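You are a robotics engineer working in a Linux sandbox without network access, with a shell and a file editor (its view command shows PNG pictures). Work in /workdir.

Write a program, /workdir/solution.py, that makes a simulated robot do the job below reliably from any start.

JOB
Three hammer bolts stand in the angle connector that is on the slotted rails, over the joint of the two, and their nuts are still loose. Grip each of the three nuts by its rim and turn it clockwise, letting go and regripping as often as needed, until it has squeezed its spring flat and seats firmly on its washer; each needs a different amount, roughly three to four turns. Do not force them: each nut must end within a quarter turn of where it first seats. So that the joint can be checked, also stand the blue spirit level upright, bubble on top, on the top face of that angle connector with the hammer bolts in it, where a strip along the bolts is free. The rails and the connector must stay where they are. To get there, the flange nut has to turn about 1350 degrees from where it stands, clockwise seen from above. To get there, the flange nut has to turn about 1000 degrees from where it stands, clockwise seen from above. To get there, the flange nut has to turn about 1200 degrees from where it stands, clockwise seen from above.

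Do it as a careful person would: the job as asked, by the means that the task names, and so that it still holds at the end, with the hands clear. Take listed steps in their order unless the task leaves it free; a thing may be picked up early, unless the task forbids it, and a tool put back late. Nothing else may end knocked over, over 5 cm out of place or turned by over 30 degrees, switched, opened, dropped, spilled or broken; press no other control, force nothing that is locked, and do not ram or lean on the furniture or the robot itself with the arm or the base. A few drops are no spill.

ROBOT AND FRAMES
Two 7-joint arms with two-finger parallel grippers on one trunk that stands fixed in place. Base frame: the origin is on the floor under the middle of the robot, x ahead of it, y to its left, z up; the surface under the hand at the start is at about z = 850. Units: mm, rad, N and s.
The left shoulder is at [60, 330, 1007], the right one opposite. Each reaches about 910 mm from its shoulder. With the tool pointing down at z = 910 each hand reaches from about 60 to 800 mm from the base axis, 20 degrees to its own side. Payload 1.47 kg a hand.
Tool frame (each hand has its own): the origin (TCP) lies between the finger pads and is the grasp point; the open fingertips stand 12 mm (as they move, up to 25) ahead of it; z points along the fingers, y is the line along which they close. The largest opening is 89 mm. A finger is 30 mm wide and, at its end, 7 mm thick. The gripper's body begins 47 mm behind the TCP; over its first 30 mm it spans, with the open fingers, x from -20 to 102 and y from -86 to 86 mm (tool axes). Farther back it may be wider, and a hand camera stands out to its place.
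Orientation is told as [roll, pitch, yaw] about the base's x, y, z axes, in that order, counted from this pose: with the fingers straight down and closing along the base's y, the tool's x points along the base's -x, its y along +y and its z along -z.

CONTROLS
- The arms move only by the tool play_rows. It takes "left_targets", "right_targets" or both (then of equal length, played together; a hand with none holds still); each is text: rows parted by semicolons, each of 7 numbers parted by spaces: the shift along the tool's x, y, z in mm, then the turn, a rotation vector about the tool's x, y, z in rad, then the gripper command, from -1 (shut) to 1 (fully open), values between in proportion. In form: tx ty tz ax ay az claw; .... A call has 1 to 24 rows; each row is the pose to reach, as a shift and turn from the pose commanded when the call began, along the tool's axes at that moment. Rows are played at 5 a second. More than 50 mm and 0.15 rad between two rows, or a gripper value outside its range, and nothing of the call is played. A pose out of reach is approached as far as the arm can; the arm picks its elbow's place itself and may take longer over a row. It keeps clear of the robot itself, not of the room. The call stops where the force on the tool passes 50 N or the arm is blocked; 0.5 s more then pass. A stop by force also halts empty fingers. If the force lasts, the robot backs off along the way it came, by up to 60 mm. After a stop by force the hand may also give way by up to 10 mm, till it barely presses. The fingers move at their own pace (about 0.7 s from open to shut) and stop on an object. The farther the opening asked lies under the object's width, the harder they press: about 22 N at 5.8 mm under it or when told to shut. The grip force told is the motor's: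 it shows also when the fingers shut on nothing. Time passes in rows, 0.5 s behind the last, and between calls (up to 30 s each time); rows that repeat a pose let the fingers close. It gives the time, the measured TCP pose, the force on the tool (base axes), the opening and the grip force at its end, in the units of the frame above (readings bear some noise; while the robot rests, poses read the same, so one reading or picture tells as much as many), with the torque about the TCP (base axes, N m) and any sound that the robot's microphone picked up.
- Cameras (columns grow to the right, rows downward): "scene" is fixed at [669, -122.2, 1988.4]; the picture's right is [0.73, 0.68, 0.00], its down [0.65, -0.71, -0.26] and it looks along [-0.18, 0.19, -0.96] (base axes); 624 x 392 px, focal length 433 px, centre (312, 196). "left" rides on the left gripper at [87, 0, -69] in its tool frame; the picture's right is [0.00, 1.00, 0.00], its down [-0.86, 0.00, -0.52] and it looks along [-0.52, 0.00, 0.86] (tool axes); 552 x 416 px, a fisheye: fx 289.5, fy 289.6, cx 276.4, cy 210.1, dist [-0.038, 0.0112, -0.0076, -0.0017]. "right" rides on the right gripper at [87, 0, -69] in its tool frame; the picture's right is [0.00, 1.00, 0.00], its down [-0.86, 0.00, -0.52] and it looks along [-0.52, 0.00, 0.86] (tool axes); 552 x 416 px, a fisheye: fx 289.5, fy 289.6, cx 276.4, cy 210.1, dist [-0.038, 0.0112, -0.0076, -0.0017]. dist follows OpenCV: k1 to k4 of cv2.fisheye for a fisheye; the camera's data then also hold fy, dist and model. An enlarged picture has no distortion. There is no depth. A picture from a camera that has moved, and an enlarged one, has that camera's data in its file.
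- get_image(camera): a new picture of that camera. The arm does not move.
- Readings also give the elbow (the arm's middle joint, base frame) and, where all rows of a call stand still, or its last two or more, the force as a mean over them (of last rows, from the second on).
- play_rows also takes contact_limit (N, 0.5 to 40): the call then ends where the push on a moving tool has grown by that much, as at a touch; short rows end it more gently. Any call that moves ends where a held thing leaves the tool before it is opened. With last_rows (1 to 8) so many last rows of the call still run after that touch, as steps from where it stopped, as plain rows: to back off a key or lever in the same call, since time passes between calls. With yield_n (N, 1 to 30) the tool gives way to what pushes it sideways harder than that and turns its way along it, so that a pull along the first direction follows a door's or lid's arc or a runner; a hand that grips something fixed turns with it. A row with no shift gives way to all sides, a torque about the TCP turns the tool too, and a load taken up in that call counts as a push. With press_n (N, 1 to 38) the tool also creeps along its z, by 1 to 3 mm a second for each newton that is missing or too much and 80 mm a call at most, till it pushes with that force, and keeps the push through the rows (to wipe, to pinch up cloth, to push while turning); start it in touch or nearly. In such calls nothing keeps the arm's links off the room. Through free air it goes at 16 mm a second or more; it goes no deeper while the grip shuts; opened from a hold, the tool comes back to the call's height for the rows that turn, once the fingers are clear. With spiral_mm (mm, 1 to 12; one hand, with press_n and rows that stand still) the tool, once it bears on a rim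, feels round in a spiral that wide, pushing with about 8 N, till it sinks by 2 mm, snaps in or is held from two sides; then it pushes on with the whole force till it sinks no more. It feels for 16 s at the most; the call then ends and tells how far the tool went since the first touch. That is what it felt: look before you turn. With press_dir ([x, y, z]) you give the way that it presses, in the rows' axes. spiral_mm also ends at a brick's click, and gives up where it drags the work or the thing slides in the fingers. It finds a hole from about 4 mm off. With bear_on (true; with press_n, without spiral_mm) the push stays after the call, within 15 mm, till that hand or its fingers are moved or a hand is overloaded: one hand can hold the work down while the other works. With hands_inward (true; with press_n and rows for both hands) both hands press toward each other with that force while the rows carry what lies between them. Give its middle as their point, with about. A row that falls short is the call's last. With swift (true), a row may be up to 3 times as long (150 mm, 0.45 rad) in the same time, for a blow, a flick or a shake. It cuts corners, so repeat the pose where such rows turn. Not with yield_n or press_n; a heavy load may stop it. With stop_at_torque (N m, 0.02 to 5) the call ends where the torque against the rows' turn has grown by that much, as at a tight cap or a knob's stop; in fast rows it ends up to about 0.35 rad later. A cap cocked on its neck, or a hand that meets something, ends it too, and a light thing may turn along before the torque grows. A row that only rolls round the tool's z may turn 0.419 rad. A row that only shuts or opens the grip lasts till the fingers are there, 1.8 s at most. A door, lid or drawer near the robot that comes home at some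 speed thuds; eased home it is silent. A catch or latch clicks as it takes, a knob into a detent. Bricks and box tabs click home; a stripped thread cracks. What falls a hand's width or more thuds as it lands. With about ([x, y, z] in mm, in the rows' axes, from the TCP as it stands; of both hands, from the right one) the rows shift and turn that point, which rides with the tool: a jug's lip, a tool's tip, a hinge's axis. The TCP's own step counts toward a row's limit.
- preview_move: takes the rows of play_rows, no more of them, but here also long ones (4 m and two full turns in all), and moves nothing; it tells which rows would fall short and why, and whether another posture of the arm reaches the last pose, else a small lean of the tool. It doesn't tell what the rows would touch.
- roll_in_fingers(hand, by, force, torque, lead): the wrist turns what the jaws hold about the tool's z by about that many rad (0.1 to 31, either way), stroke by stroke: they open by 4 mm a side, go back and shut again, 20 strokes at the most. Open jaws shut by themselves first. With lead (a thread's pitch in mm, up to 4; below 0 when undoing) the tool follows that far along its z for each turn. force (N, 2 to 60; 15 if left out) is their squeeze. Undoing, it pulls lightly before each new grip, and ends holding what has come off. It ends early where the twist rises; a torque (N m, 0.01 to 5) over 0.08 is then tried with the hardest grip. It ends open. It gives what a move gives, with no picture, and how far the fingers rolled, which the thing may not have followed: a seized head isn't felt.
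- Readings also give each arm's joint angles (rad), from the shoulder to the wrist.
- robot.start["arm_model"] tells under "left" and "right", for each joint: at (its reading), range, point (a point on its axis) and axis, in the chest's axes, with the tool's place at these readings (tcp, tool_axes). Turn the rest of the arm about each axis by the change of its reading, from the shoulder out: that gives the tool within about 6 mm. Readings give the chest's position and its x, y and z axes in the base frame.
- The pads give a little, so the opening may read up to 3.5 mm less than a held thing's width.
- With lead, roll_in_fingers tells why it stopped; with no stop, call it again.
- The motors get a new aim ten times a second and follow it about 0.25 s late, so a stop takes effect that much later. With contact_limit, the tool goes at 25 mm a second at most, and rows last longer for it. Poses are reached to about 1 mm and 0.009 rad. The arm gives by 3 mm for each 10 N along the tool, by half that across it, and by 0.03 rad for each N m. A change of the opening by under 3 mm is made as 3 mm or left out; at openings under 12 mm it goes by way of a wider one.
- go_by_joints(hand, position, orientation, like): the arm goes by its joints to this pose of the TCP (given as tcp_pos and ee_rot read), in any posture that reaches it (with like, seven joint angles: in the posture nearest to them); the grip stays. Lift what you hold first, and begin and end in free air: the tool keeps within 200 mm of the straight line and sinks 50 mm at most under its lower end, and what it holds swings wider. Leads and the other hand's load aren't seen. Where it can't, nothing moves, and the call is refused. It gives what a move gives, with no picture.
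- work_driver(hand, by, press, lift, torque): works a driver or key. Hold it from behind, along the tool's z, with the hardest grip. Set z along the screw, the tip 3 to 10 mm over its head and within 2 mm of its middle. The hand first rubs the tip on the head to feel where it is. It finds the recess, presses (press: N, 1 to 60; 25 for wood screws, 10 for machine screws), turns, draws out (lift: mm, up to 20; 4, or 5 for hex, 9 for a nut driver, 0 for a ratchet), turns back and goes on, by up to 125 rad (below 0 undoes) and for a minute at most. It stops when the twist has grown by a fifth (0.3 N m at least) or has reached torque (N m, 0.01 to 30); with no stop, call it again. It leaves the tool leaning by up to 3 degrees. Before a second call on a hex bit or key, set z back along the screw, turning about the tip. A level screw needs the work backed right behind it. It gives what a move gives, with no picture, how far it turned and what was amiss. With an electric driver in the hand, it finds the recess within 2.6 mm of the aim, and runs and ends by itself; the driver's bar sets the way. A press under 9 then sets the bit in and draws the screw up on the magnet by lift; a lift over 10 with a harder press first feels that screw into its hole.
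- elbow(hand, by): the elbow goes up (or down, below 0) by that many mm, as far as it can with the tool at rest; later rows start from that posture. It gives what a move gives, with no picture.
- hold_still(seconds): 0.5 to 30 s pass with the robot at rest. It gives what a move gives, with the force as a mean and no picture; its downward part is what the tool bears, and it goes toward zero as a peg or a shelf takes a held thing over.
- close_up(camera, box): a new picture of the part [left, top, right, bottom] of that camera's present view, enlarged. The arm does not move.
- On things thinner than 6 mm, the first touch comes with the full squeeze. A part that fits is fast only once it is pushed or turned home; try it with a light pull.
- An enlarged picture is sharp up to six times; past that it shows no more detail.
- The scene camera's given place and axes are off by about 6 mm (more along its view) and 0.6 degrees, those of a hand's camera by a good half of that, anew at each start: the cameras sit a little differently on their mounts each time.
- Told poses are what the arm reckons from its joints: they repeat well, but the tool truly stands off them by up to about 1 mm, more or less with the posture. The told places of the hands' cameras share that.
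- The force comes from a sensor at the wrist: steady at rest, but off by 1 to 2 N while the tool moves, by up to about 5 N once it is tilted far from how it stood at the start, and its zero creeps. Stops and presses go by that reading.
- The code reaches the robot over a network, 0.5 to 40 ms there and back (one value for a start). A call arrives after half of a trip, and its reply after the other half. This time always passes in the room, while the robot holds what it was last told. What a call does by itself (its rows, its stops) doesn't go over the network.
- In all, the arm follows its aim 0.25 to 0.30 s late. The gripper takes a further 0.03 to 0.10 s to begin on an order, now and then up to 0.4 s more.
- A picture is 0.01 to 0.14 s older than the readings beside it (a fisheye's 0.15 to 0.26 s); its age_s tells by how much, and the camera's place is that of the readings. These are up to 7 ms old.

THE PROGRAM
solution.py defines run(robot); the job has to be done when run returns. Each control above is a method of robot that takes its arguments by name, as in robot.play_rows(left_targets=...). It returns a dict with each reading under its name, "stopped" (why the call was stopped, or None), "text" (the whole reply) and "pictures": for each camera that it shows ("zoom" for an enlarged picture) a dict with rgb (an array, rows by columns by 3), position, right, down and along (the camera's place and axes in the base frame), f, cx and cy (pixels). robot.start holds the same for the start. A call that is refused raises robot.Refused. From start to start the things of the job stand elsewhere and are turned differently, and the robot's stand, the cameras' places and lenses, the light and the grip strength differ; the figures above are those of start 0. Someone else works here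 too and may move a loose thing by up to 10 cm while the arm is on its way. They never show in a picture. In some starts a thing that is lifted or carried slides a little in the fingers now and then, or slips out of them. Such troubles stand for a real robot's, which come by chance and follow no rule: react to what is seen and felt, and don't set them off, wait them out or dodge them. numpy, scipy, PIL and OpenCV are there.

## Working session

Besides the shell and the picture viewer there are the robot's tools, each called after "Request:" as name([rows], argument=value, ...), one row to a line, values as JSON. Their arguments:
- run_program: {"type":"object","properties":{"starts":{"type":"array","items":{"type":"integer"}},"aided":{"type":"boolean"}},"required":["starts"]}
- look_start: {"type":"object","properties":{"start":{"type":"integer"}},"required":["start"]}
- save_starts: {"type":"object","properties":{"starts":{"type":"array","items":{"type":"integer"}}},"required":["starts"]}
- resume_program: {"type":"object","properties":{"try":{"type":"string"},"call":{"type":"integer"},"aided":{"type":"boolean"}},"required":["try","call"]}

Start 0 reads:
time_s: 0.0
left_tcp_pos: [270.8, 171.3, 1300.6]
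left_ee_rot: [0.0, 0.0, 0.0]
left_contact_force: [0.0, 0.0, 0.0]
left_ft_torque: [0.0, 0.0, 0.0]
left_opening: 88.8
left_gripper_force: 0.2
left_joint angles: [0.976, -0.391, -0.187, 1.382, -0.084, 2.142, -2.382]
left_elbow: [32.0, 387.8, 1297.9]
right_tcp_pos: [312.2, -71.6, 1287.0]
right_ee_rot: [0.0, 0.0, 0.0]
right_contact_force: [0.0, 0.0, 0.0]
right_ft_torque: [0.0, 0.0, 0.0]
right_opening: 88.8
right_gripper_force: 0.2
right_joint angles: [0.682, -0.113, 0.098, 1.194, 0.012, 2.061, -2.356]
right_elbow: [70.9, -314.2, 1303.7]
chest position: [-0.1, -0.1, 1007.0]
chest axes: [[1.0, 0.0, 0.0], [0.0, 1.0, 0.0], [0.0, 0.0, 1.0]]
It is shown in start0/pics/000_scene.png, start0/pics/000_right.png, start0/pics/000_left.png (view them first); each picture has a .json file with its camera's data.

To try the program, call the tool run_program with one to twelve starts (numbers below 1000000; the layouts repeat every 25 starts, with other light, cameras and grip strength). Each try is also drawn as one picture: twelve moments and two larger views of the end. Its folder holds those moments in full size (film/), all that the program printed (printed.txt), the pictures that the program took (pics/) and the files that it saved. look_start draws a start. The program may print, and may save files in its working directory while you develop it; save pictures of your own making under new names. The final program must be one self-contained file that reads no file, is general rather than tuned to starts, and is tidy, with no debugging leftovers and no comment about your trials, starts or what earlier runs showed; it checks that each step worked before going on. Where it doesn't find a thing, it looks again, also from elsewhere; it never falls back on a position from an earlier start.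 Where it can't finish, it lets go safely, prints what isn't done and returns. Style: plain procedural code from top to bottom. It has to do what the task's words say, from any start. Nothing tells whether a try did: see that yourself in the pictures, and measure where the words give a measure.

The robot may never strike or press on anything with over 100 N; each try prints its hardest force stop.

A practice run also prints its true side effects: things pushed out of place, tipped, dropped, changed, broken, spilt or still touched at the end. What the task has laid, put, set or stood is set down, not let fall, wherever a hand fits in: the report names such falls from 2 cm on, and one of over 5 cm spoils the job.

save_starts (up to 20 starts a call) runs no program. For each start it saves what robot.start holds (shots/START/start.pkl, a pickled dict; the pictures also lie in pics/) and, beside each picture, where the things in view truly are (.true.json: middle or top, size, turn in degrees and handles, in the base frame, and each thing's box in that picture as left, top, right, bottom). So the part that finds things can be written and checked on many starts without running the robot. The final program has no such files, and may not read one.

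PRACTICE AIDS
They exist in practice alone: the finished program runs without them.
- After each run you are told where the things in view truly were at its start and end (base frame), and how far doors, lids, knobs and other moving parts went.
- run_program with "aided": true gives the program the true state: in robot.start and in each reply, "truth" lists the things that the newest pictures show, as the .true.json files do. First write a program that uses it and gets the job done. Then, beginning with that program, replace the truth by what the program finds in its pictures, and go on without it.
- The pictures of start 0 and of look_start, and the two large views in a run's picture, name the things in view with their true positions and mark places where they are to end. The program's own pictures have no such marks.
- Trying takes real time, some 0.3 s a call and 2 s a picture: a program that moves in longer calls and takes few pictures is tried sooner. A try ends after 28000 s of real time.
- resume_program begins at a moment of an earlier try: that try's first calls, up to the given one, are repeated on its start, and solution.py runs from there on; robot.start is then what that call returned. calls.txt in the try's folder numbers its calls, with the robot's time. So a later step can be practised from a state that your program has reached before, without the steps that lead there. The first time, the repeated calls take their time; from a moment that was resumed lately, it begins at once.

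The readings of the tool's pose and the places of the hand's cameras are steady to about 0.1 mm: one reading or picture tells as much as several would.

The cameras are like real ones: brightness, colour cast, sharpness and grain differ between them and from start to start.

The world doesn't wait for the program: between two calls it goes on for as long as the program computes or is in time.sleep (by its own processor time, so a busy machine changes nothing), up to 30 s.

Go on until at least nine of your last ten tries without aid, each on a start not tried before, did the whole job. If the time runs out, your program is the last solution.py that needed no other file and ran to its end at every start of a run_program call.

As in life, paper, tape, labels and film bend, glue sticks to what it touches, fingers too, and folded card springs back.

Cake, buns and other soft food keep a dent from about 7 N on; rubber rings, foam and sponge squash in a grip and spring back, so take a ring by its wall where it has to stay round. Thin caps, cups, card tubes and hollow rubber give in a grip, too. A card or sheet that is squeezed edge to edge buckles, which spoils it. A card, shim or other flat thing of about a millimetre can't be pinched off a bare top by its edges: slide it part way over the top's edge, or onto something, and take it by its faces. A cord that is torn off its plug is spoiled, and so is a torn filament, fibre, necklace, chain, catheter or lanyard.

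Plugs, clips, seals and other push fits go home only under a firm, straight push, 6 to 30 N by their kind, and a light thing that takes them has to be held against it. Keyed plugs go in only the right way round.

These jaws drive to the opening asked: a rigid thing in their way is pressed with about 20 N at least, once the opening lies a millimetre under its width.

```bash
cd /workdir; ls -laR . | head -50; cat start0/pics/*.json; nproc; python3 -c "import cv2, numpy, scipy; print(cv2.__version__, numpy.__version__, scipy.__version__)"
```

```text
.:
total 16
drwxr-xr-x  4 agent agent 4096 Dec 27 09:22 .
drwxr-xr-x 22 root  root  4096 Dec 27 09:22 ..
drwxr-xr-x  2 agent agent 4096 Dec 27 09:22 pics
drwxr-xr-x  3 agent agent 4096 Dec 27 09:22 start0

./pics:
total 8
drwxr-xr-x 2 agent agent 4096 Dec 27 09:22 .
drwxr-xr-x 4 agent agent 4096 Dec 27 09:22 ..

./start0:
total 12
drwxr-xr-x 3 agent agent 4096 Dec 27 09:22 .
drwxr-xr-x 4 agent agent 4096 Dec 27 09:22 ..
drwxr-xr-x 2 agent agent 4096 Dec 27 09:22 pics

./start0/pics:
total 1048
drwxr-xr-x 2 agent agent   4096 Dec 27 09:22 .
drwxr-xr-x 3 agent agent   4096 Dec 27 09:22 ..
-rw-r--r-- 1 agent agent    271 Jan  1  1970 000_left.json
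-rw-r--r-- 1 agent agent 363447 Jan  1  1970 000_left.png
-rw-r--r-- 1 agent agent    269 Jan  1  1970 000_right.json
-rw-r--r-- 1 agent agent 324871 Jan  1  1970 000_right.png
-rw-r--r-- 1 agent agent    194 Jan  1  1970 000_scene.json
-rw-r--r-- 1 agent agent 359687 Jan  1  1970 000_scene.png
{"position": [183.6, 171.5, 1370.7], "right": [-0.0001, 1.0, 0.0009], "down": [0.8557, -0.0004, 0.5175], "along": [0.5175, 0.0008, -0.8557], "f": 289.5, "cx": 276.4, "cy": 210.1, "fy": 289.6, "dist": [-0.038, 0.0112, -0.0076, -0.0017], "model": "fisheye", "age_s": 0.206}{"position": [225.5, -70.3, 1356.0], "right": [0.0007, 1.0, 0.001], "down": [0.8554, -0.0012, 0.5179], "along": [0.5179, 0.0005, -0.8554], "f": 289.5, "cx": 276.4, "cy": 210.1, "fy": 289.6, "dist": [-0.038, 0.0112, -0.0076, -0.0017], "model": "fisheye", "age_s": 0.209}{"position": [669.0, -122.2, 1988.4], "right": [0.735, 0.678, 0.0], "down": [0.6539, -0.7089, -0.2643], "along": [-0.1792, 0.1943, -0.9644], "f": 433.4, "cx": 312.0, "cy": 196.0, "age_s": 0.071}2
4.12.0 2.3.5 1.16.1
```

View /workdir/start0/pics/000_scene.png

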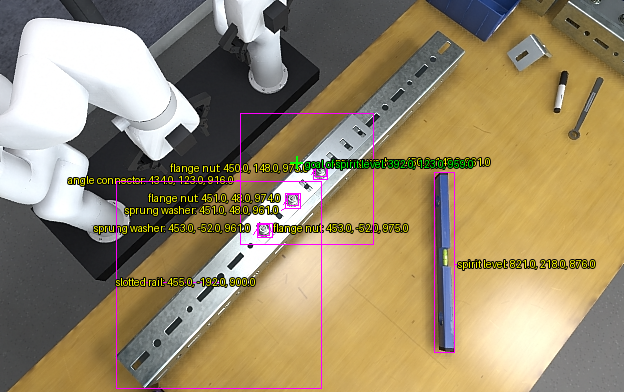

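View /workdir/start0/pics/000_right.png

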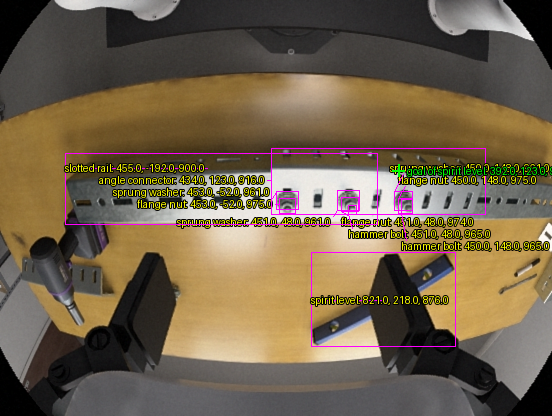

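View /workdir/start0/pics/000_left.png

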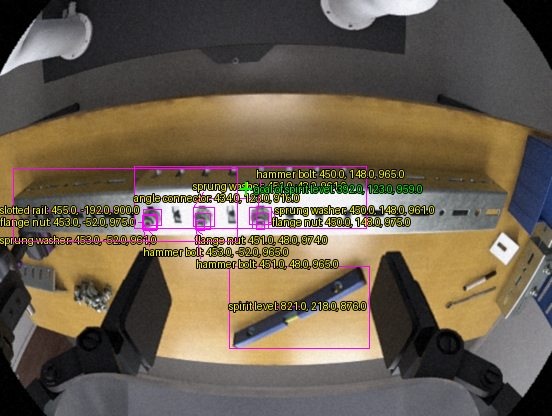

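Request:
save_starts(starts=[0,1,2,3,4,5,6,7,8,9,10,11,12])

```text
shots/0: start.pkl, pics/000_scene.true.json, pics/000_right.true.json, pics/000_left.true.json
shots/1: start.pkl, pics/000_scene.true.json, pics/000_right.true.json, pics/000_left.true.json
shots/2: start.pkl, pics/000_scene.true.json, pics/000_right.true.json, pics/000_left.true.json
shots/3: start.pkl, pics/000_scene.true.json, pics/000_right.true.json, pics/000_left.true.json
shots/4: start.pkl, pics/000_scene.true.json, pics/000_right.true.json, pics/000_left.true.json
shots/5: start.pkl, pics/000_scene.true.json, pics/000_right.true.json, pics/000_left.true.json
shots/6: start.pkl, pics/000_scene.true.json, pics/000_right.true.json, pics/000_left.true.json
shots/7: start.pkl, pics/000_scene.true.json, pics/000_right.true.json, pics/000_left.true.json
shots/8: start.pkl, pics/000_scene.true.json, pics/000_right.true.json, pics/000_left.true.json
shots/9: start.pkl, pics/000_scene.true.json, pics/000_right.true.json, pics/000_left.true.json
shots/10: start.pkl, pics/000_scene.true.json, pics/000_right.true.json, pics/000_left.true.json
shots/11: start.pkl, pics/000_scene.true.json, pics/000_right.true.json, pics/000_left.true.json
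shots/12: start.pkl, pics/000_scene.true.json, pics/000_right.true.json, pics/000_left.true.json
```

Request:
save_starts(starts=[13,14,15,16,17,18,19,20,21,22,23,24])

```text
shots/13: start.pkl, pics/000_scene.true.json, pics/000_right.true.json, pics/000_left.true.json
shots/14: start.pkl, pics/000_scene.true.json, pics/000_right.true.json, pics/000_left.true.json
shots/15: start.pkl, pics/000_scene.true.json, pics/000_right.true.json, pics/000_left.true.json
shots/16: start.pkl, pics/000_scene.true.json, pics/000_right.true.json, pics/000_left.true.json
shots/17: start.pkl, pics/000_scene.true.json, pics/000_right.true.json, pics/000_left.true.json
shots/18: start.pkl, pics/000_scene.true.json, pics/000_right.true.json, pics/000_left.true.json
shots/19: start.pkl, pics/000_scene.true.json, pics/000_right.true.json, pics/000_left.true.json
shots/20: start.pkl, pics/000_scene.true.json, pics/000_right.true.json, pics/000_left.true.json
shots/21: start.pkl, pics/000_scene.true.json, pics/000_right.true.json, pics/000_left.true.json
shots/22: start.pkl, pics/000_scene.true.json, pics/000_right.true.json, pics/000_left.true.json
shots/23: start.pkl, pics/000_scene.true.json, pics/000_right.true.json, pics/000_left.true.json
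shots/24: start.pkl, pics/000_scene.true.json, pics/000_right.true.json, pics/000_left.true.json
```

```bash
cd /workdir; ls shots/0 shots/0/pics; cat shots/0/pics/000_scene.true.json; echo; python3 -c "
import pickle
d=pickle.load(open('shots/0/start.pkl','rb'))
for k,v in d.items():
    if k=='pictures':
        for kk,vv in v.items(): print(kk,{a:(b if a!='rgb' else b.shape) for a,b in vv.items()})
    else: print(k,':',v)
"
```

```text
shots/0:
pics
start.pkl

shots/0/pics:
000_left.json
000_left.png
000_left.true.json
000_right.json
000_right.png
000_right.true.json
000_scene.json
000_scene.png
000_scene.true.json
{"time_s": 0.0, "things": [{"name": "flange nut", "centre": [453.0, -52.0, 975.0], "handles": [[453.0, -52.0, 978.0]], "moves": "turns", "axis": [0.0, 0.0, -1.0], "pivot": [453.0, -52.0, 970.0], "now": 700.0, "shut_open": [0.0, 2051.0], "box": [258, 224, 269, 235]}, {"name": "flange nut", "centre": [451.0, 48.0, 974.0], "handles": [[451.0, 48.0, 976.0]], "moves": "turns", "axis": [0.0, 0.0, -1.0], "pivot": [451.0, 48.0, 968.0], "now": 1050.0, "shut_open": [0.0, 2051.0], "box": [287, 194, 298, 205]}, {"name": "flange nut", "centre": [450.0, 148.0, 975.0], "handles": [[450.0, 148.0, 977.0]], "moves": "turns", "axis": [0.0, 0.0, -1.0], "pivot": [450.0, 148.0, 969.0], "now": 850.0, "shut_open": [0.0, 2051.0], "box": [315, 166, 326, 176]}, {"name": "spirit level", "centre": [821.0, 218.0, 876.0], "size": [450.0, 22.0, 52.0], "yaw": 130.0, "tilt": 0, "foot_top_z": [850.0, 902.0], "box": [434, 172, 454, 352]}, {"name": "angle connector", "centre": [434.0, 123.0, 916.0], "size": [400.0, 84.0, 84.0], "yaw": 90.0, "tilt": 0, "foot_top_z": [874.0, 958.0], "box": [240, 113, 373, 244]}, {"name": "sprung washer", "centre": [453.0, -52.0, 961.0], "moves": "slides", "axis":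 [0.0, 0.0, 1.0], "now": 8.0, "shut_open": [0.0, 18.0], "box": [257, 223, 272, 237]}, {"name": "hammer bolt", "centre": [453.0, -52.0, 965.0], "size": [34.0, 12.0, 52.0], "yaw": 91.0, "tilt": 0, "foot_top_z": [939.0, 991.0]}, {"name": "sprung washer", "centre": [451.0, 48.0, 961.0], "moves": "slides", "axis": [0.0, 0.0, 1.0], "now": 8.0, "shut_open": [0.0, 18.0], "box": [285, 193, 300, 208]}, {"name": "hammer bolt", "centre": [451.0, 48.0, 965.0], "size": [34.0, 12.0, 52.0], "yaw": 91.0, "tilt": 0, "foot_top_z": [939.0, 991.0]}, {"name": "sprung washer", "centre": [450.0, 148.0, 961.0], "moves": "slides", "axis": [0.0, 0.0, 1.0], "now": 8.0, "shut_open": [0.0, 18.0], "box": [313, 165, 327, 179]}, {"name": "hammer bolt", "centre": [450.0, 148.0, 965.0], "size": [34.0, 12.0, 52.0], "yaw": 90.0, "tilt": 0, "foot_top_z": [939.0, 991.0]}, {"name": "slotted rail", "centre": [455.0, -192.0, 900.0], "size": [582.0, 100.0, 100.0], "yaw": 91.0, "tilt": 0, "foot_top_z": [850.0, 950.0], "box": [116, 181, 321, 388]}]}
stopped : None
text : time_s: 0.0
left_tcp_pos: [270.8, 171.3, 1300.6]
left_ee_rot: [0.0, 0.0, 0.0]
left_contact_force: [0.0, 0.0, 0.0]
left_ft_torque: [0.0, 0.0, 0.0]
left_opening: 88.8
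left_gripper_force: 0.2
left_joint angles: [0.976, -0.391, -0.187, 1.382, -0.084, 2.142, -2.382]
left_elbow: [32.0, 387.8, 1297.9]
right_tcp_pos: [312.2, -71.6, 1287.0]
right_ee_rot: [0.0, 0.0, 0.0]
right_contact_force: [0.0, 0.0, 0.0]
right_ft_torque: [0.0, 0.0, 0.0]
right_opening: 88.8
right_gripper_force: 0.2
right_joint angles: [0.682, -0.113, 0.098, 1.194, 0.012, 2.061, -2.356]
right_elbow: [70.9, -314.2, 1303.7]
chest position: [-0.1, -0.1, 1007.0]
chest axes: [[1.0, 0.0, 0.0], [0.0, 1.0, 0.0], [0.0, 0.0, 1.0]]
time_s : 0.0
left_tcp_pos : [270.8, 171.3, 1300.6]
left_ee_rot : [0.0, 0.0, 0.0]
left_contact_force : [0.0, 0.0, 0.0]
left_ft_torque : [0.0, 0.0, 0.0]
left_opening : 88.8
left_gripper_force : 0.2
left_joint angles : [0.976, -0.391, -0.187, 1.382, -0.084, 2.142, -2.382]
left_elbow : [32.0, 387.8, 1297.9]
right_tcp_pos : [312.2, -71.6, 1287.0]
right_ee_rot : [0.0, 0.0, 0.0]
right_contact_force : [0.0, 0.0, 0.0]
right_ft_torque : [0.0, 0.0, 0.0]
right_opening : 88.8
right_gripper_force : 0.2
right_joint angles : [0.682, -0.113, 0.098, 1.194, 0.012, 2.061, -2.356]
right_elbow : [70.9, -314.2, 1303.7]
chest position : [-0.1, -0.1, 1007.0]
chest axes : [[1.0, 0.0, 0.0], [0.0, 1.0, 0.0], [0.0, 0.0, 1.0]]
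scene {'position': array([ 669. , -122.2, 1988.4]), 'right': array([0.735, 0.678, 0.   ]), 'down': array([ 0.6539, -0.7089, -0.2643]), 'along': array([-0.1792,  0.1943, -0.9644]), 'f': 433.4, 'cx': 312.0, 'cy': 196.0, 'age_s': 0.071, 'rgb': (392, 624, 3)}
right {'position': array([ 225.5,  -70.3, 1356. ]), 'right': array([7.e-04, 1.e+00, 1.e-03]), 'down': array([ 0.8554, -0.0012,  0.5179]), 'along': array([ 5.179e-01,  5.000e-04, -8.554e-01]), 'f': 289.5, 'cx': 276.4, 'cy': 210.1, 'fy': 289.6, 'dist': array([-0.038 ,  0.0112, -0.0076, -0.0017]), 'model': 'fisheye', 'age_s': 0.209, 'rgb': (416, 552, 3)}
left {'position': array([ 183.6,  171.5, 1370.7]), 'right': array([-1.e-04,  1.e+00,  9.e-04]), 'down': array([ 8.557e-01, -4.000e-04,  5.175e-01]), 'along': array([ 5.175e-01,  8.000e-04, -8.557e-01]), 'f': 289.5, 'cx': 276.4, 'cy': 210.1, 'fy': 289.6, 'dist': array([-0.038 ,  0.0112, -0.0076, -0.0017]), 'model': 'fisheye', 'age_s': 0.206, 'rgb': (416, 552, 3)}
arm_model : {'left': {'at': [0.97599, -0.39026, -0.18605, 1.38265, -0.08412, 2.14169, -2.38272], 'range': [[-3.05433, 3.05433], [-2.02458, 2.05949], [-3.05433, 3.05433], [-0.05236, 3.15905], [-3.05433, 3.05433], [-1.65806, 3.10669], [-3.05433, 3.05433]], 'point': [[60.0, 330.0, 0.0], [60.0, 330.0, 0.0], [-2.5, 422.3, 271.0], [32.3, 388.3, 290.6], [215.8, 223.5, 540.6], [215.8, 223.5, 540.6], [270.9, 171.2, 443.6]], 'axis': [[0.0, 0.0, -1.0], [0.8283, 0.5603, 0.0], [0.2132, -0.3151, -0.9248], [0.7181, 0.6924, -0.0704], [-0.611, 0.5787, -0.5402], [0.6875, 0.7261, 0.0002], [0.0, -0.0004, 1.0]], 'slides': [False, False, False, False, False, False, False], 'tcp': [270.9, 171.3, 293.8], 'tool_axes': [[-1.0, -0.0008, 0.0], [-0.0008, 1.0, 0.0004], [0.0, 0.0004, -1.0]]}, 'right': {'at': [0.68277, -0.1138, 0.09721, 1.19346,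 0.01257, 2.06071, -2.35619], 'range': [[-3.05433, 3.05433], [-2.02458, 2.05949], [-3.05433, 3.05433], [-0.05236, 3.15905], [-3.05433, 3.05433], [-1.65806, 3.10669], [-3.05433, 3.05433]], 'point': [[60.0, -330.0, 0.0], [60.0, -330.0, 0.0], [34.2, -351.0, 291.1], [71.3, -314.3, 297.0], [258.4, -125.8, 526.8], [258.4, -125.8, 526.8], [312.2, -72.0, 429.8]], 'axis': [[0.0, 0.0, 1.0], [-0.631, 0.7758, 0.0], [-0.0881, -0.0716, 0.9935], [-0.7028, 0.7113, -0.011], [0.6238, 0.6236, 0.4711], [-0.7071, 0.7071, 0.0001], [0.0003, 0.0005, -1.0]], 'slides': [False, False, False, False, False, False, False], 'tcp': [312.2, -71.9, 280.0], 'tool_axes': [[-1.0, 0.0001, -0.0003], [0.0001, 1.0, 0.0005], [0.0003, 0.0005, -1.0]]}}
```

```bash
cd /workdir; python3 -c "
import json,pickle
for s in range(25):
    d=pickle.load(open(f'shots/{s}/start.pkl','rb'))
    seen={}
    for c in ['scene','left','right']:
        t=json.load(open(f'shots/{s}/pics/000_{c}.true.json'))
        for th in t['things']:
            seen[(th['name'],tuple(th['centre']))]=th
    print('==',s,d['left_tcp_pos'],d['right_tcp_pos'],d['pictures']['scene']['position'],d['pictures']['scene']['along'],d['pictures']['scene']['f'],d['pictures']['scene']['rgb'].shape)
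    for (n,c),th in sorted(seen.items()):
        if n in('sprung washer','hammer bolt'): continue
        print('   ',n,c,th.get('size'),th.get('yaw'),th.get('tilt'),th.get('foot_top_z'),th.get('now'),th.get('shut_open'))
"
```

```text
== 0 [270.8, 171.3, 1300.6] [312.2, -71.6, 1287.0] [ 669.  -122.2 1988.4] [-0.1792  0.1943 -0.9644] 433.4 (392, 624, 3)
    angle connector (434.0, 123.0, 916.0) [400.0, 84.0, 84.0] 90.0 0 [874.0, 958.0] None None
    flange nut (450.0, 148.0, 975.0) None None None None 850.0 [0.0, 2051.0]
    flange nut (451.0, 48.0, 974.0) None None None None 1050.0 [0.0, 2051.0]
    flange nut (453.0, -52.0, 975.0) None None None None 700.0 [0.0, 2051.0]
    slotted rail (455.0, -192.0, 900.0) [582.0, 100.0, 100.0] 91.0 0 [850.0, 950.0] None None
    spirit level (821.0, 218.0, 876.0) [450.0, 22.0, 52.0] 130.0 0 [850.0, 902.0] None None
== 1 [310.2, 80.4, 1262.3] [268.8, -173.3, 1326.7] [ 604.6 -330.9 1975.1] [-0.1587  0.2694 -0.9499] 409.1 (392, 624, 3)
    angle connector (434.0, 23.0, 916.0) [400.0, 84.0, 84.0] 90.0 0 [874.0, 958.0] None None
    flange nut (450.0, 48.0, 975.0) None None None None 850.0 [0.0, 2051.0]
    flange nut (451.0, -52.0, 974.0) None None None None 1050.0 [0.0, 2051.0]
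    flange nut (453.0, -152.0, 975.0) None None None None 700.0 [0.0, 2051.0]
    slotted rail (450.0, 291.0, 900.0) [582.0, 100.0, 100.0] 90.0 0 [850.0, 950.0] None None
    spirit level (714.0, -64.0, 876.0) [450.0, 22.0, 52.0] 45.0 0 [850.0, 902.0] None None
== 2 [354.0, 168.4, 1211.0] [298.7, -116.4, 1301.7] [ 459.9  188.1 2060.3] [ 0.0357 -0.1343 -0.9903] 523.9 (392, 624, 3)
    angle connector (384.0, 73.0, 916.0) [400.0, 84.0, 84.0] 90.0 0 [874.0, 958.0] None None
    flange nut (400.0, 98.0, 975.0) None None None None 850.0 [0.0, 2051.0]
    flange nut (401.0, -2.0, 974.0) None None None None 1050.0 [0.0, 2051.0]
    flange nut (403.0, -102.0, 975.0) None None None None 700.0 [0.0, 2051.0]
    slotted rail (400.0, 341.0, 900.0) [582.0, 100.0, 100.0] 90.0 0 [850.0, 950.0] None None
    slotted rail (405.0, -242.0, 900.0) [582.0, 100.0, 100.0] 91.0 0 [850.0, 950.0] None None
    spirit level (810.0, 142.0, 876.0) [450.0, 22.0, 52.0] -13.0 0 [850.0, 902.0] None None
== 3 [317.1, 229.5, 1239.1] [386.2, -63.6, 1210.5] [ 836.2   58.7 1962.7] [-0.3081  0.11   -0.945 ] 355.9 (392, 624, 3)
    angle connector (434.0, 173.0, 916.0) [400.0, 84.0, 84.0] 90.0 0 [874.0, 958.0] None None
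    flange nut (450.0, 198.0, 975.0) None None None None 850.0 [0.0, 2051.0]
    flange nut (451.0, 98.0, 974.0) None None None None 1050.0 [0.0, 2051.0]
    flange nut (453.0, -2.0, 975.0) None None None None 700.0 [0.0, 2051.0]
    slotted rail (450.0, 441.0, 900.0) [582.0, 100.0, 100.0] 90.0 0 [850.0, 950.0] None None
    slotted rail (455.0, -142.0, 900.0) [582.0, 100.0, 100.0] 91.0 0 [850.0, 950.0] None None
    spirit level (809.0, 230.0, 876.0) [450.0, 22.0, 52.0] -65.0 0 [850.0, 902.0] None None
== 4 [313.7, 65.5, 1284.8] [266.4, -177.4, 1302.2] [ 819.9  128.1 1972.9] [-0.3103 -0.1975 -0.9299] 389.6 (392, 624, 3)
    angle connector (484.0, -27.0, 916.0) [400.0, 84.0, 84.0] 90.0 0 [874.0, 958.0] None None
    flange nut (500.0, -2.0, 975.0) None None None None 850.0 [0.0, 2051.0]
    flange nut (501.0, -102.0, 974.0) None None None None 1050.0 [0.0, 2051.0]
    flange nut (503.0, -202.0, 975.0) None None None None 700.0 [0.0, 2051.0]
    spirit level (833.0, 91.0, 876.0) [450.0, 22.0, 52.0] 117.0 0 [850.0, 902.0] None None
== 5 [344.3, 186.4, 1254.2] [356.9, -160.6, 1261.9] [ 565.    63.6 1952.5] [-0.2469 -0.0566 -0.9674] 445.6 (392, 624, 3)
    angle connector (384.0, 73.0, 916.0) [400.0, 84.0, 84.0] 90.0 0 [874.0, 958.0] None None
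    flange nut (400.0, 98.0, 975.0) None None None None 850.0 [0.0, 2051.0]
    flange nut (401.0, -2.0, 974.0) None None None None 1050.0 [0.0, 2051.0]
    flange nut (403.0, -102.0, 975.0) None None None None 700.0 [0.0, 2051.0]
    slotted rail (400.0, 341.0, 900.0) [582.0, 100.0, 100.0] 90.0 0 [850.0, 950.0] None None
    slotted rail (405.0, -242.0, 900.0) [582.0, 100.0, 100.0] 91.0 0 [850.0, 950.0] None None
    spirit level (628.0, 37.0, 876.0) [450.0, 22.0, 52.0] -88.0 0 [850.0, 902.0] None None
== 6 [362.4, 146.2, 1211.1] [287.6, -140.7, 1313.8] [ 855.   -24.4 1987.9] [-0.3075 -0.0032 -0.9515] 309.5 (392, 624, 3)
    angle connector (484.0, 73.0, 916.0) [400.0, 84.0, 84.0] 90.0 0 [874.0, 958.0] None None
    flange nut (500.0, 98.0, 975.0) None None None None 850.0 [0.0, 2051.0]
    flange nut (501.0, -2.0, 974.0) None None None None 1050.0 [0.0, 2051.0]
    flange nut (503.0, -102.0, 975.0) None None None None 700.0 [0.0, 2051.0]
    slotted rail (500.0, 341.0, 900.0) [582.0, 100.0, 100.0] 90.0 0 [850.0, 950.0] None None
    spirit level (803.0, 104.0, 876.0) [450.0, 22.0, 52.0] -6.0 0 [850.0, 902.0] None None
== 7 [294.8, 125.4, 1306.6] [373.0, -116.1, 1210.8] [ 776.6 -197.3 1956.9] [-0.2484  0.2278 -0.9415] 395.7 (392, 624, 3)
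    angle connector (484.0, 73.0, 916.0) [400.0, 84.0, 84.0] 90.0 0 [874.0, 958.0] None None
    flange nut (500.0, 98.0, 975.0) None None None None 850.0 [0.0, 2051.0]
    flange nut (501.0, -2.0, 974.0) None None None None 1050.0 [0.0, 2051.0]
    flange nut (503.0, -102.0, 975.0) None None None None 700.0 [0.0, 2051.0]
    slotted rail (505.0, -242.0, 900.0) [582.0, 100.0, 100.0] 91.0 0 [850.0, 950.0] None None
    spirit level (794.0, 110.0, 876.0) [450.0, 22.0, 52.0] -33.0 0 [850.0, 902.0] None None
== 8 [337.0, 199.5, 1260.8] [319.4, -27.1, 1251.9] [ 340.6  268.6 2320.8] [ 0.1052 -0.1284 -0.9861] 538.5 (392, 624, 3)
    angle connector (484.0, 173.0, 916.0) [400.0, 84.0, 84.0] 90.0 0 [874.0, 958.0] None None
    flange nut (500.0, 198.0, 975.0) None None None None 850.0 [0.0, 2051.0]
    flange nut (501.0, 98.0, 974.0) None None None None 1050.0 [0.0, 2051.0]
    flange nut (503.0, -2.0, 975.0) None None None None 700.0 [0.0, 2051.0]
    slotted rail (505.0, -142.0, 900.0) [582.0, 100.0, 100.0] 91.0 0 [850.0, 950.0] None None
    spirit level (778.0, 250.0, 876.0) [450.0, 22.0, 52.0] -144.0 0 [850.0, 902.0] None None
== 9 [283.3, 149.3, 1279.7] [298.8, -115.4, 1270.4] [ 300.9   37.3 1987.8] [ 0.0941 -0.0143 -0.9955] 514.0 (392, 624, 3)
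    angle connector (434.0, 123.0, 916.0) [400.0, 84.0, 84.0] 90.0 0 [874.0, 958.0] None None
    flange nut (450.0, 148.0, 975.0) None None None None 850.0 [0.0, 2051.0]
    flange nut (451.0, 48.0, 974.0) None None None None 1050.0 [0.0, 2051.0]
    flange nut (453.0, -52.0, 975.0) None None None None 700.0 [0.0, 2051.0]
    slotted rail (455.0, -192.0, 900.0) [582.0, 100.0, 100.0] 91.0 0 [850.0, 950.0] None None
    spirit level (601.0, -37.0, 876.0) [450.0, 22.0, 52.0] 87.0 0 [850.0, 902.0] None None
== 10 [334.7, 202.6, 1243.3] [354.9, -165.3, 1211.0] [ 764.1   56.2 1984.5] [-0.2269 -0.0238 -0.9736] 348.2 (392, 624, 3)
    angle connector (484.0, 73.0, 916.0) [400.0, 84.0, 84.0] 90.0 0 [874.0, 958.0] None None
    flange nut (500.0, 98.0, 975.0) None None None None 850.0 [0.0, 2051.0]
    flange nut (501.0, -2.0, 974.0) None None None None 1050.0 [0.0, 2051.0]
    flange nut (503.0, -102.0, 975.0) None None None None 700.0 [0.0, 2051.0]
    slotted rail (500.0, 341.0, 900.0) [582.0, 100.0, 100.0] 90.0 0 [850.0, 950.0] None None
    slotted rail (505.0, -242.0, 900.0) [582.0, 100.0, 100.0] 91.0 0 [850.0, 950.0] None None
    spirit level (780.0, 131.0, 876.0) [450.0, 22.0, 52.0] -37.0 0 [850.0, 902.0] None None
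== 11 [383.6, 79.0, 1211.0] [332.1, -207.6, 1265.5] [ 431.8 -255.6 2039.5] [ 0.0806  0.205  -0.9754] 538.5 (392, 624, 3)
    angle connector (434.0, 23.0, 916.0) [400.0, 84.0, 84.0] 90.0 0 [874.0, 958.0] None None
    flange nut (450.0, 48.0, 975.0) None None None None 850.0 [0.0, 2051.0]
    flange nut (451.0, -52.0, 974.0) None None None None 1050.0 [0.0, 2051.0]
    flange nut (453.0, -152.0, 975.0) None None None None 700.0 [0.0, 2051.0]
    slotted rail (450.0, 291.0, 900.0) [582.0, 100.0, 100.0] 90.0 0 [850.0, 950.0] None None
    slotted rail (455.0, -292.0, 900.0) [582.0, 100.0, 100.0] 91.0 0 [850.0, 950.0] None None
    spirit level (770.0, -134.0, 876.0) [450.0, 22.0, 52.0] -154.0 0 [850.0, 902.0] None None
== 12 [350.7, 174.9, 1211.5] [315.8, -54.3, 1244.1] [ 766.6 -109.4 1977.7] [-0.2648  0.1569 -0.9515] 360.9 (392, 624, 3)
    angle connector (434.0, 123.0, 916.0) [400.0, 84.0, 84.0] 90.0 0 [874.0, 958.0] None None
    flange nut (450.0, 148.0, 975.0) None None None None 850.0 [0.0, 2051.0]
    flange nut (451.0, 48.0, 974.0) None None None None 1050.0 [0.0, 2051.0]
    flange nut (453.0, -52.0, 975.0) None None None None 700.0 [0.0, 2051.0]
    slotted rail (450.0, 391.0, 900.0) [582.0, 100.0, 100.0] 90.0 0 [850.0, 950.0] None None
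    slotted rail (455.0, -192.0, 900.0) [582.0, 100.0, 100.0] 91.0 0 [850.0, 950.0] None None
    spirit level (761.0, 126.0, 876.0) [450.0, 22.0, 52.0] -157.0 0 [850.0, 902.0] None None
== 13 [302.3, 248.0, 1243.9] [382.6, -81.9, 1211.0] [ 675.9  284.8 1932.2] [-0.3728 -0.1817 -0.9099] 417.2 (392, 624, 3)
    angle connector (384.0, 123.0, 916.0) [400.0, 84.0, 84.0] 90.0 0 [874.0, 958.0] None None
    flange nut (400.0, 148.0, 975.0) None None None None 850.0 [0.0, 2051.0]
    flange nut (401.0, 48.0, 974.0) None None None None 1050.0 [0.0, 2051.0]
    flange nut (403.0, -52.0, 975.0) None None None None 700.0 [0.0, 2051.0]
    slotted rail (400.0, 391.0, 900.0) [582.0, 100.0, 100.0] 90.0 0 [850.0, 950.0] None None
    slotted rail (405.0, -192.0, 900.0) [582.0, 100.0, 100.0] 91.0 0 [850.0, 950.0] None None
    spirit level (599.0, 272.0, 876.0) [450.0, 22.0, 52.0] -64.0 0 [850.0, 902.0] None None
== 14 [233.8, 218.1, 1308.2] [311.6, -74.6, 1271.4] [ 719.5  171.2 2027.5] [-0.2525 -0.0359 -0.9669] 352.5 (392, 624, 3)
    angle connector (384.0, 173.0, 916.0) [400.0, 84.0, 84.0] 90.0 0 [874.0, 958.0] None None
    flange nut (400.0, 198.0, 975.0) None None None None 850.0 [0.0, 2051.0]
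    flange nut (401.0, 98.0, 974.0) None None None None 1050.0 [0.0, 2051.0]
    flange nut (403.0, -2.0, 975.0) None None None None 700.0 [0.0, 2051.0]
    slotted rail (405.0, -142.0, 900.0) [582.0, 100.0, 100.0] 91.0 0 [850.0, 950.0] None None
    spirit level (808.0, 191.0, 876.0) [450.0, 22.0, 52.0] -63.0 0 [850.0, 902.0] None None
== 15 [344.7, 185.9, 1252.6] [367.2, -136.5, 1210.5] [ 651.8  -68.2 2024.1] [-0.1478  0.0464 -0.9879] 347.3 (392, 624, 3)
    angle connector (434.0, 73.0, 916.0) [400.0, 84.0, 84.0] 90.0 0 [874.0, 958.0] None None
    flange nut (450.0, 98.0, 975.0) None None None None 850.0 [0.0, 2051.0]
    flange nut (451.0, -2.0, 974.0) None None None None 1050.0 [0.0, 2051.0]
    flange nut (453.0, -102.0, 975.0) None None None None 700.0 [0.0, 2051.0]
    slotted rail (450.0, 341.0, 900.0) [582.0, 100.0, 100.0] 90.0 0 [850.0, 950.0] None None
    slotted rail (455.0, -242.0, 900.0) [582.0, 100.0, 100.0] 91.0 0 [850.0, 950.0] None None
    spirit level (785.0, 121.0, 876.0) [450.0, 22.0, 52.0] -162.0 0 [850.0, 902.0] None None
== 16 [273.6, 166.4, 1321.0] [387.1, -57.7, 1211.0] [ 820.5  236.5 2004. ] [-0.2856 -0.1145 -0.9515] 356.1 (392, 624, 3)
    angle connector (484.0, 173.0, 916.0) [400.0, 84.0, 84.0] 90.0 0 [874.0, 958.0] None None
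    flange nut (500.0, 198.0, 975.0) None None None None 850.0 [0.0, 2051.0]
    flange nut (501.0, 98.0, 974.0) None None None None 1050.0 [0.0, 2051.0]
    flange nut (503.0, -2.0, 975.0) None None None None 700.0 [0.0, 2051.0]
    slotted rail (505.0, -142.0, 900.0) [582.0, 100.0, 100.0] 91.0 0 [850.0, 950.0] None None
    spirit level (823.0, 169.0, 876.0) [450.0, 22.0, 52.0] -31.0 0 [850.0, 902.0] None None
== 17 [293.8, 259.0, 1252.1] [318.2, -32.6, 1270.3] [ 693.1 -133.7 1977.2] [-0.2225  0.2024 -0.9537] 401.8 (392, 624, 3)
    angle connector (434.0, 173.0, 916.0) [400.0, 84.0, 84.0] 90.0 0 [874.0, 958.0] None None
    flange nut (450.0, 198.0, 975.0) None None None None 850.0 [0.0, 2051.0]
    flange nut (451.0, 98.0, 974.0) None None None None 1050.0 [0.0, 2051.0]
    flange nut (453.0, -2.0, 975.0) None None None None 700.0 [0.0, 2051.0]
    slotted rail (450.0, 441.0, 900.0) [582.0, 100.0, 100.0] 90.0 0 [850.0, 950.0] None None
    slotted rail (455.0, -142.0, 900.0) [582.0, 100.0, 100.0] 91.0 0 [850.0, 950.0] None None
    spirit level (795.0, 216.0, 876.0) [450.0, 22.0, 52.0] 146.0 0 [850.0, 902.0] None None
== 18 [349.6, 175.4, 1251.5] [305.5, -96.0, 1267.4] [ 877.9  219.1 2332. ] [-0.3027 -0.1279 -0.9445] 533.7 (392, 624, 3)
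    angle connector (434.0, 123.0, 916.0) [400.0, 84.0, 84.0] 90.0 0 [874.0, 958.0] None None
    flange nut (450.0, 148.0, 975.0) None None None None 850.0 [0.0, 2051.0]
    flange nut (451.0, 48.0, 974.0) None None None None 1050.0 [0.0, 2051.0]
    flange nut (453.0, -52.0, 975.0) None None None None 700.0 [0.0, 2051.0]
    slotted rail (450.0, 391.0, 900.0) [582.0, 100.0, 100.0] 90.0 0 [850.0, 950.0] None None
    slotted rail (455.0, -192.0, 900.0) [582.0, 100.0, 100.0] 91.0 0 [850.0, 950.0] None None
    spirit level (769.0, 115.0, 876.0) [450.0, 22.0, 52.0] -51.0 0 [850.0, 902.0] None None
== 19 [352.6, 170.2, 1210.6] [360.5, -152.0, 1253.0] [ 527.6  241.9 2040.3] [-0.0249 -0.223  -0.9745] 538.5 (392, 624, 3)
    angle connector (434.0, 73.0, 916.0) [400.0, 84.0, 84.0] 90.0 0 [874.0, 958.0] None None
    flange nut (450.0, 98.0, 975.0) None None None None 850.0 [0.0, 2051.0]
    flange nut (451.0, -2.0, 974.0) None None None None 1050.0 [0.0, 2051.0]
    flange nut (453.0, -102.0, 975.0) None None None None 700.0 [0.0, 2051.0]
    slotted rail (450.0, 341.0, 900.0) [582.0, 100.0, 100.0] 90.0 0 [850.0, 950.0] None None
    slotted rail (455.0, -242.0, 900.0) [582.0, 100.0, 100.0] 91.0 0 [850.0, 950.0] None None
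    spirit level (796.0, 33.0, 876.0) [450.0, 22.0, 52.0] 141.0 0 [850.0, 902.0] None None
== 20 [329.7, 210.7, 1211.3] [373.6, -117.2, 1233.4] [ 637.   308.5 1961.1] [-0.1784 -0.2586 -0.9494] 375.1 (392, 624, 3)
    angle connector (434.0, 123.0, 916.0) [400.0, 84.0, 84.0] 90.0 0 [874.0, 958.0] None None
    flange nut (450.0, 148.0, 975.0) None None None None 850.0 [0.0, 2051.0]
    flange nut (451.0, 48.0, 974.0) None None None None 1050.0 [0.0, 2051.0]
    flange nut (453.0, -52.0, 975.0) None None None None 700.0 [0.0, 2051.0]
    slotted rail (450.0, 391.0, 900.0) [582.0, 100.0, 100.0] 90.0 0 [850.0, 950.0] None None
    slotted rail (455.0, -192.0, 900.0) [582.0, 100.0, 100.0] 91.0 0 [850.0, 950.0] None None
    spirit level (727.0, 218.0, 876.0) [450.0, 22.0, 52.0] -117.0 0 [850.0, 902.0] None None
== 21 [250.6, 199.9, 1337.8] [458.5, -64.1, 1210.9] [ 478.5  225.1 2015.2] [-0.0034 -0.1222 -0.9925] 538.5 (392, 624, 3)
    angle connector (434.0, 173.0, 916.0) [400.0, 84.0, 84.0] 90.0 0 [874.0, 958.0] None None
    flange nut (450.0, 198.0, 975.0) None None None None 850.0 [0.0, 2051.0]
    flange nut (451.0, 98.0, 974.0) None None None None 1050.0 [0.0, 2051.0]
    flange nut (453.0, -2.0, 975.0) None None None None 700.0 [0.0, 2051.0]
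    slotted rail (455.0, -142.0, 900.0) [582.0, 100.0, 100.0] 91.0 0 [850.0, 950.0] None None
    spirit level (724.0, 145.0, 876.0) [450.0, 22.0, 52.0] -36.0 0 [850.0, 902.0] None None
== 22 [329.8, 210.5, 1251.8] [361.6, -150.5, 1211.2] [ 530.8 -111.7 2005.7] [-0.1698  0.0594 -0.9837] 370.1 (392, 624, 3)
    angle connector (434.0, 123.0, 916.0) [400.0, 84.0, 84.0] 90.0 0 [874.0, 958.0] None None
    flange nut (450.0, 148.0, 975.0) None None None None 850.0 [0.0, 2051.0]
    flange nut (451.0, 48.0, 974.0) None None None None 1050.0 [0.0, 2051.0]
    flange nut (453.0, -52.0, 975.0) None None None None 700.0 [0.0, 2051.0]
    slotted rail (450.0, 391.0, 900.0) [582.0, 100.0, 100.0] 90.0 0 [850.0, 950.0] None None
    slotted rail (455.0, -192.0, 900.0) [582.0, 100.0, 100.0] 91.0 0 [850.0, 950.0] None None
    spirit level (639.0, -35.0, 876.0) [450.0, 22.0, 52.0] 117.0 0 [850.0, 902.0] None None
== 23 [350.7, 175.5, 1247.3] [353.5, -168.1, 1247.1] [ 691.   217.3 2004.5] [-0.2219 -0.259  -0.94  ] 459.0 (392, 624, 3)
    angle connector (434.0, 73.0, 916.0) [400.0, 84.0, 84.0] 90.0 0 [874.0, 958.0] None None
    flange nut (450.0, 98.0, 975.0) None None None None 850.0 [0.0, 2051.0]
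    flange nut (451.0, -2.0, 974.0) None None None None 1050.0 [0.0, 2051.0]
    flange nut (453.0, -102.0, 975.0) None None None None 700.0 [0.0, 2051.0]
    slotted rail (450.0, 341.0, 900.0) [582.0, 100.0, 100.0] 90.0 0 [850.0, 950.0] None None
    slotted rail (455.0, -242.0, 900.0) [582.0, 100.0, 100.0] 91.0 0 [850.0, 950.0] None None
    spirit level (747.0, 35.0, 876.0) [450.0, 22.0, 52.0] -163.0 0 [850.0, 902.0] None None
== 24 [278.7, 158.6, 1289.1] [312.4, -70.2, 1257.6] [ 611.  -175.2 1947.9] [-0.2007  0.2013 -0.9587] 402.6 (392, 624, 3)
    angle connector (434.0, 123.0, 916.0) [400.0, 84.0, 84.0] 90.0 0 [874.0, 958.0] None None
    flange nut (450.0, 148.0, 975.0) None None None None 850.0 [0.0, 2051.0]
    flange nut (451.0, 48.0, 974.0) None None None None 1050.0 [0.0, 2051.0]
    flange nut (453.0, -52.0, 975.0) None None None None 700.0 [0.0, 2051.0]
    slotted rail (455.0, -192.0, 900.0) [582.0, 100.0, 100.0] 91.0 0 [850.0, 950.0] None None
    spirit level (599.0, -46.0, 876.0) [450.0, 22.0, 52.0] 98.0 0 [850.0, 902.0] None None
```

```bash
cd /workdir; mkdir -p view; python3 -c "
from PIL import Image
for k in range(0,25,9):
    W=Image.new('RGB',(624*3,392*3))
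    for i,s in enumerate(range(k,min(25,k+9))):
        W.paste(Image.open(f'shots/{s}/pics/000_scene.png'),(624*(i%3),392*(i//3)))
    W.save(f'view/scene{k}.png')
"
```

```text
(no output)
```

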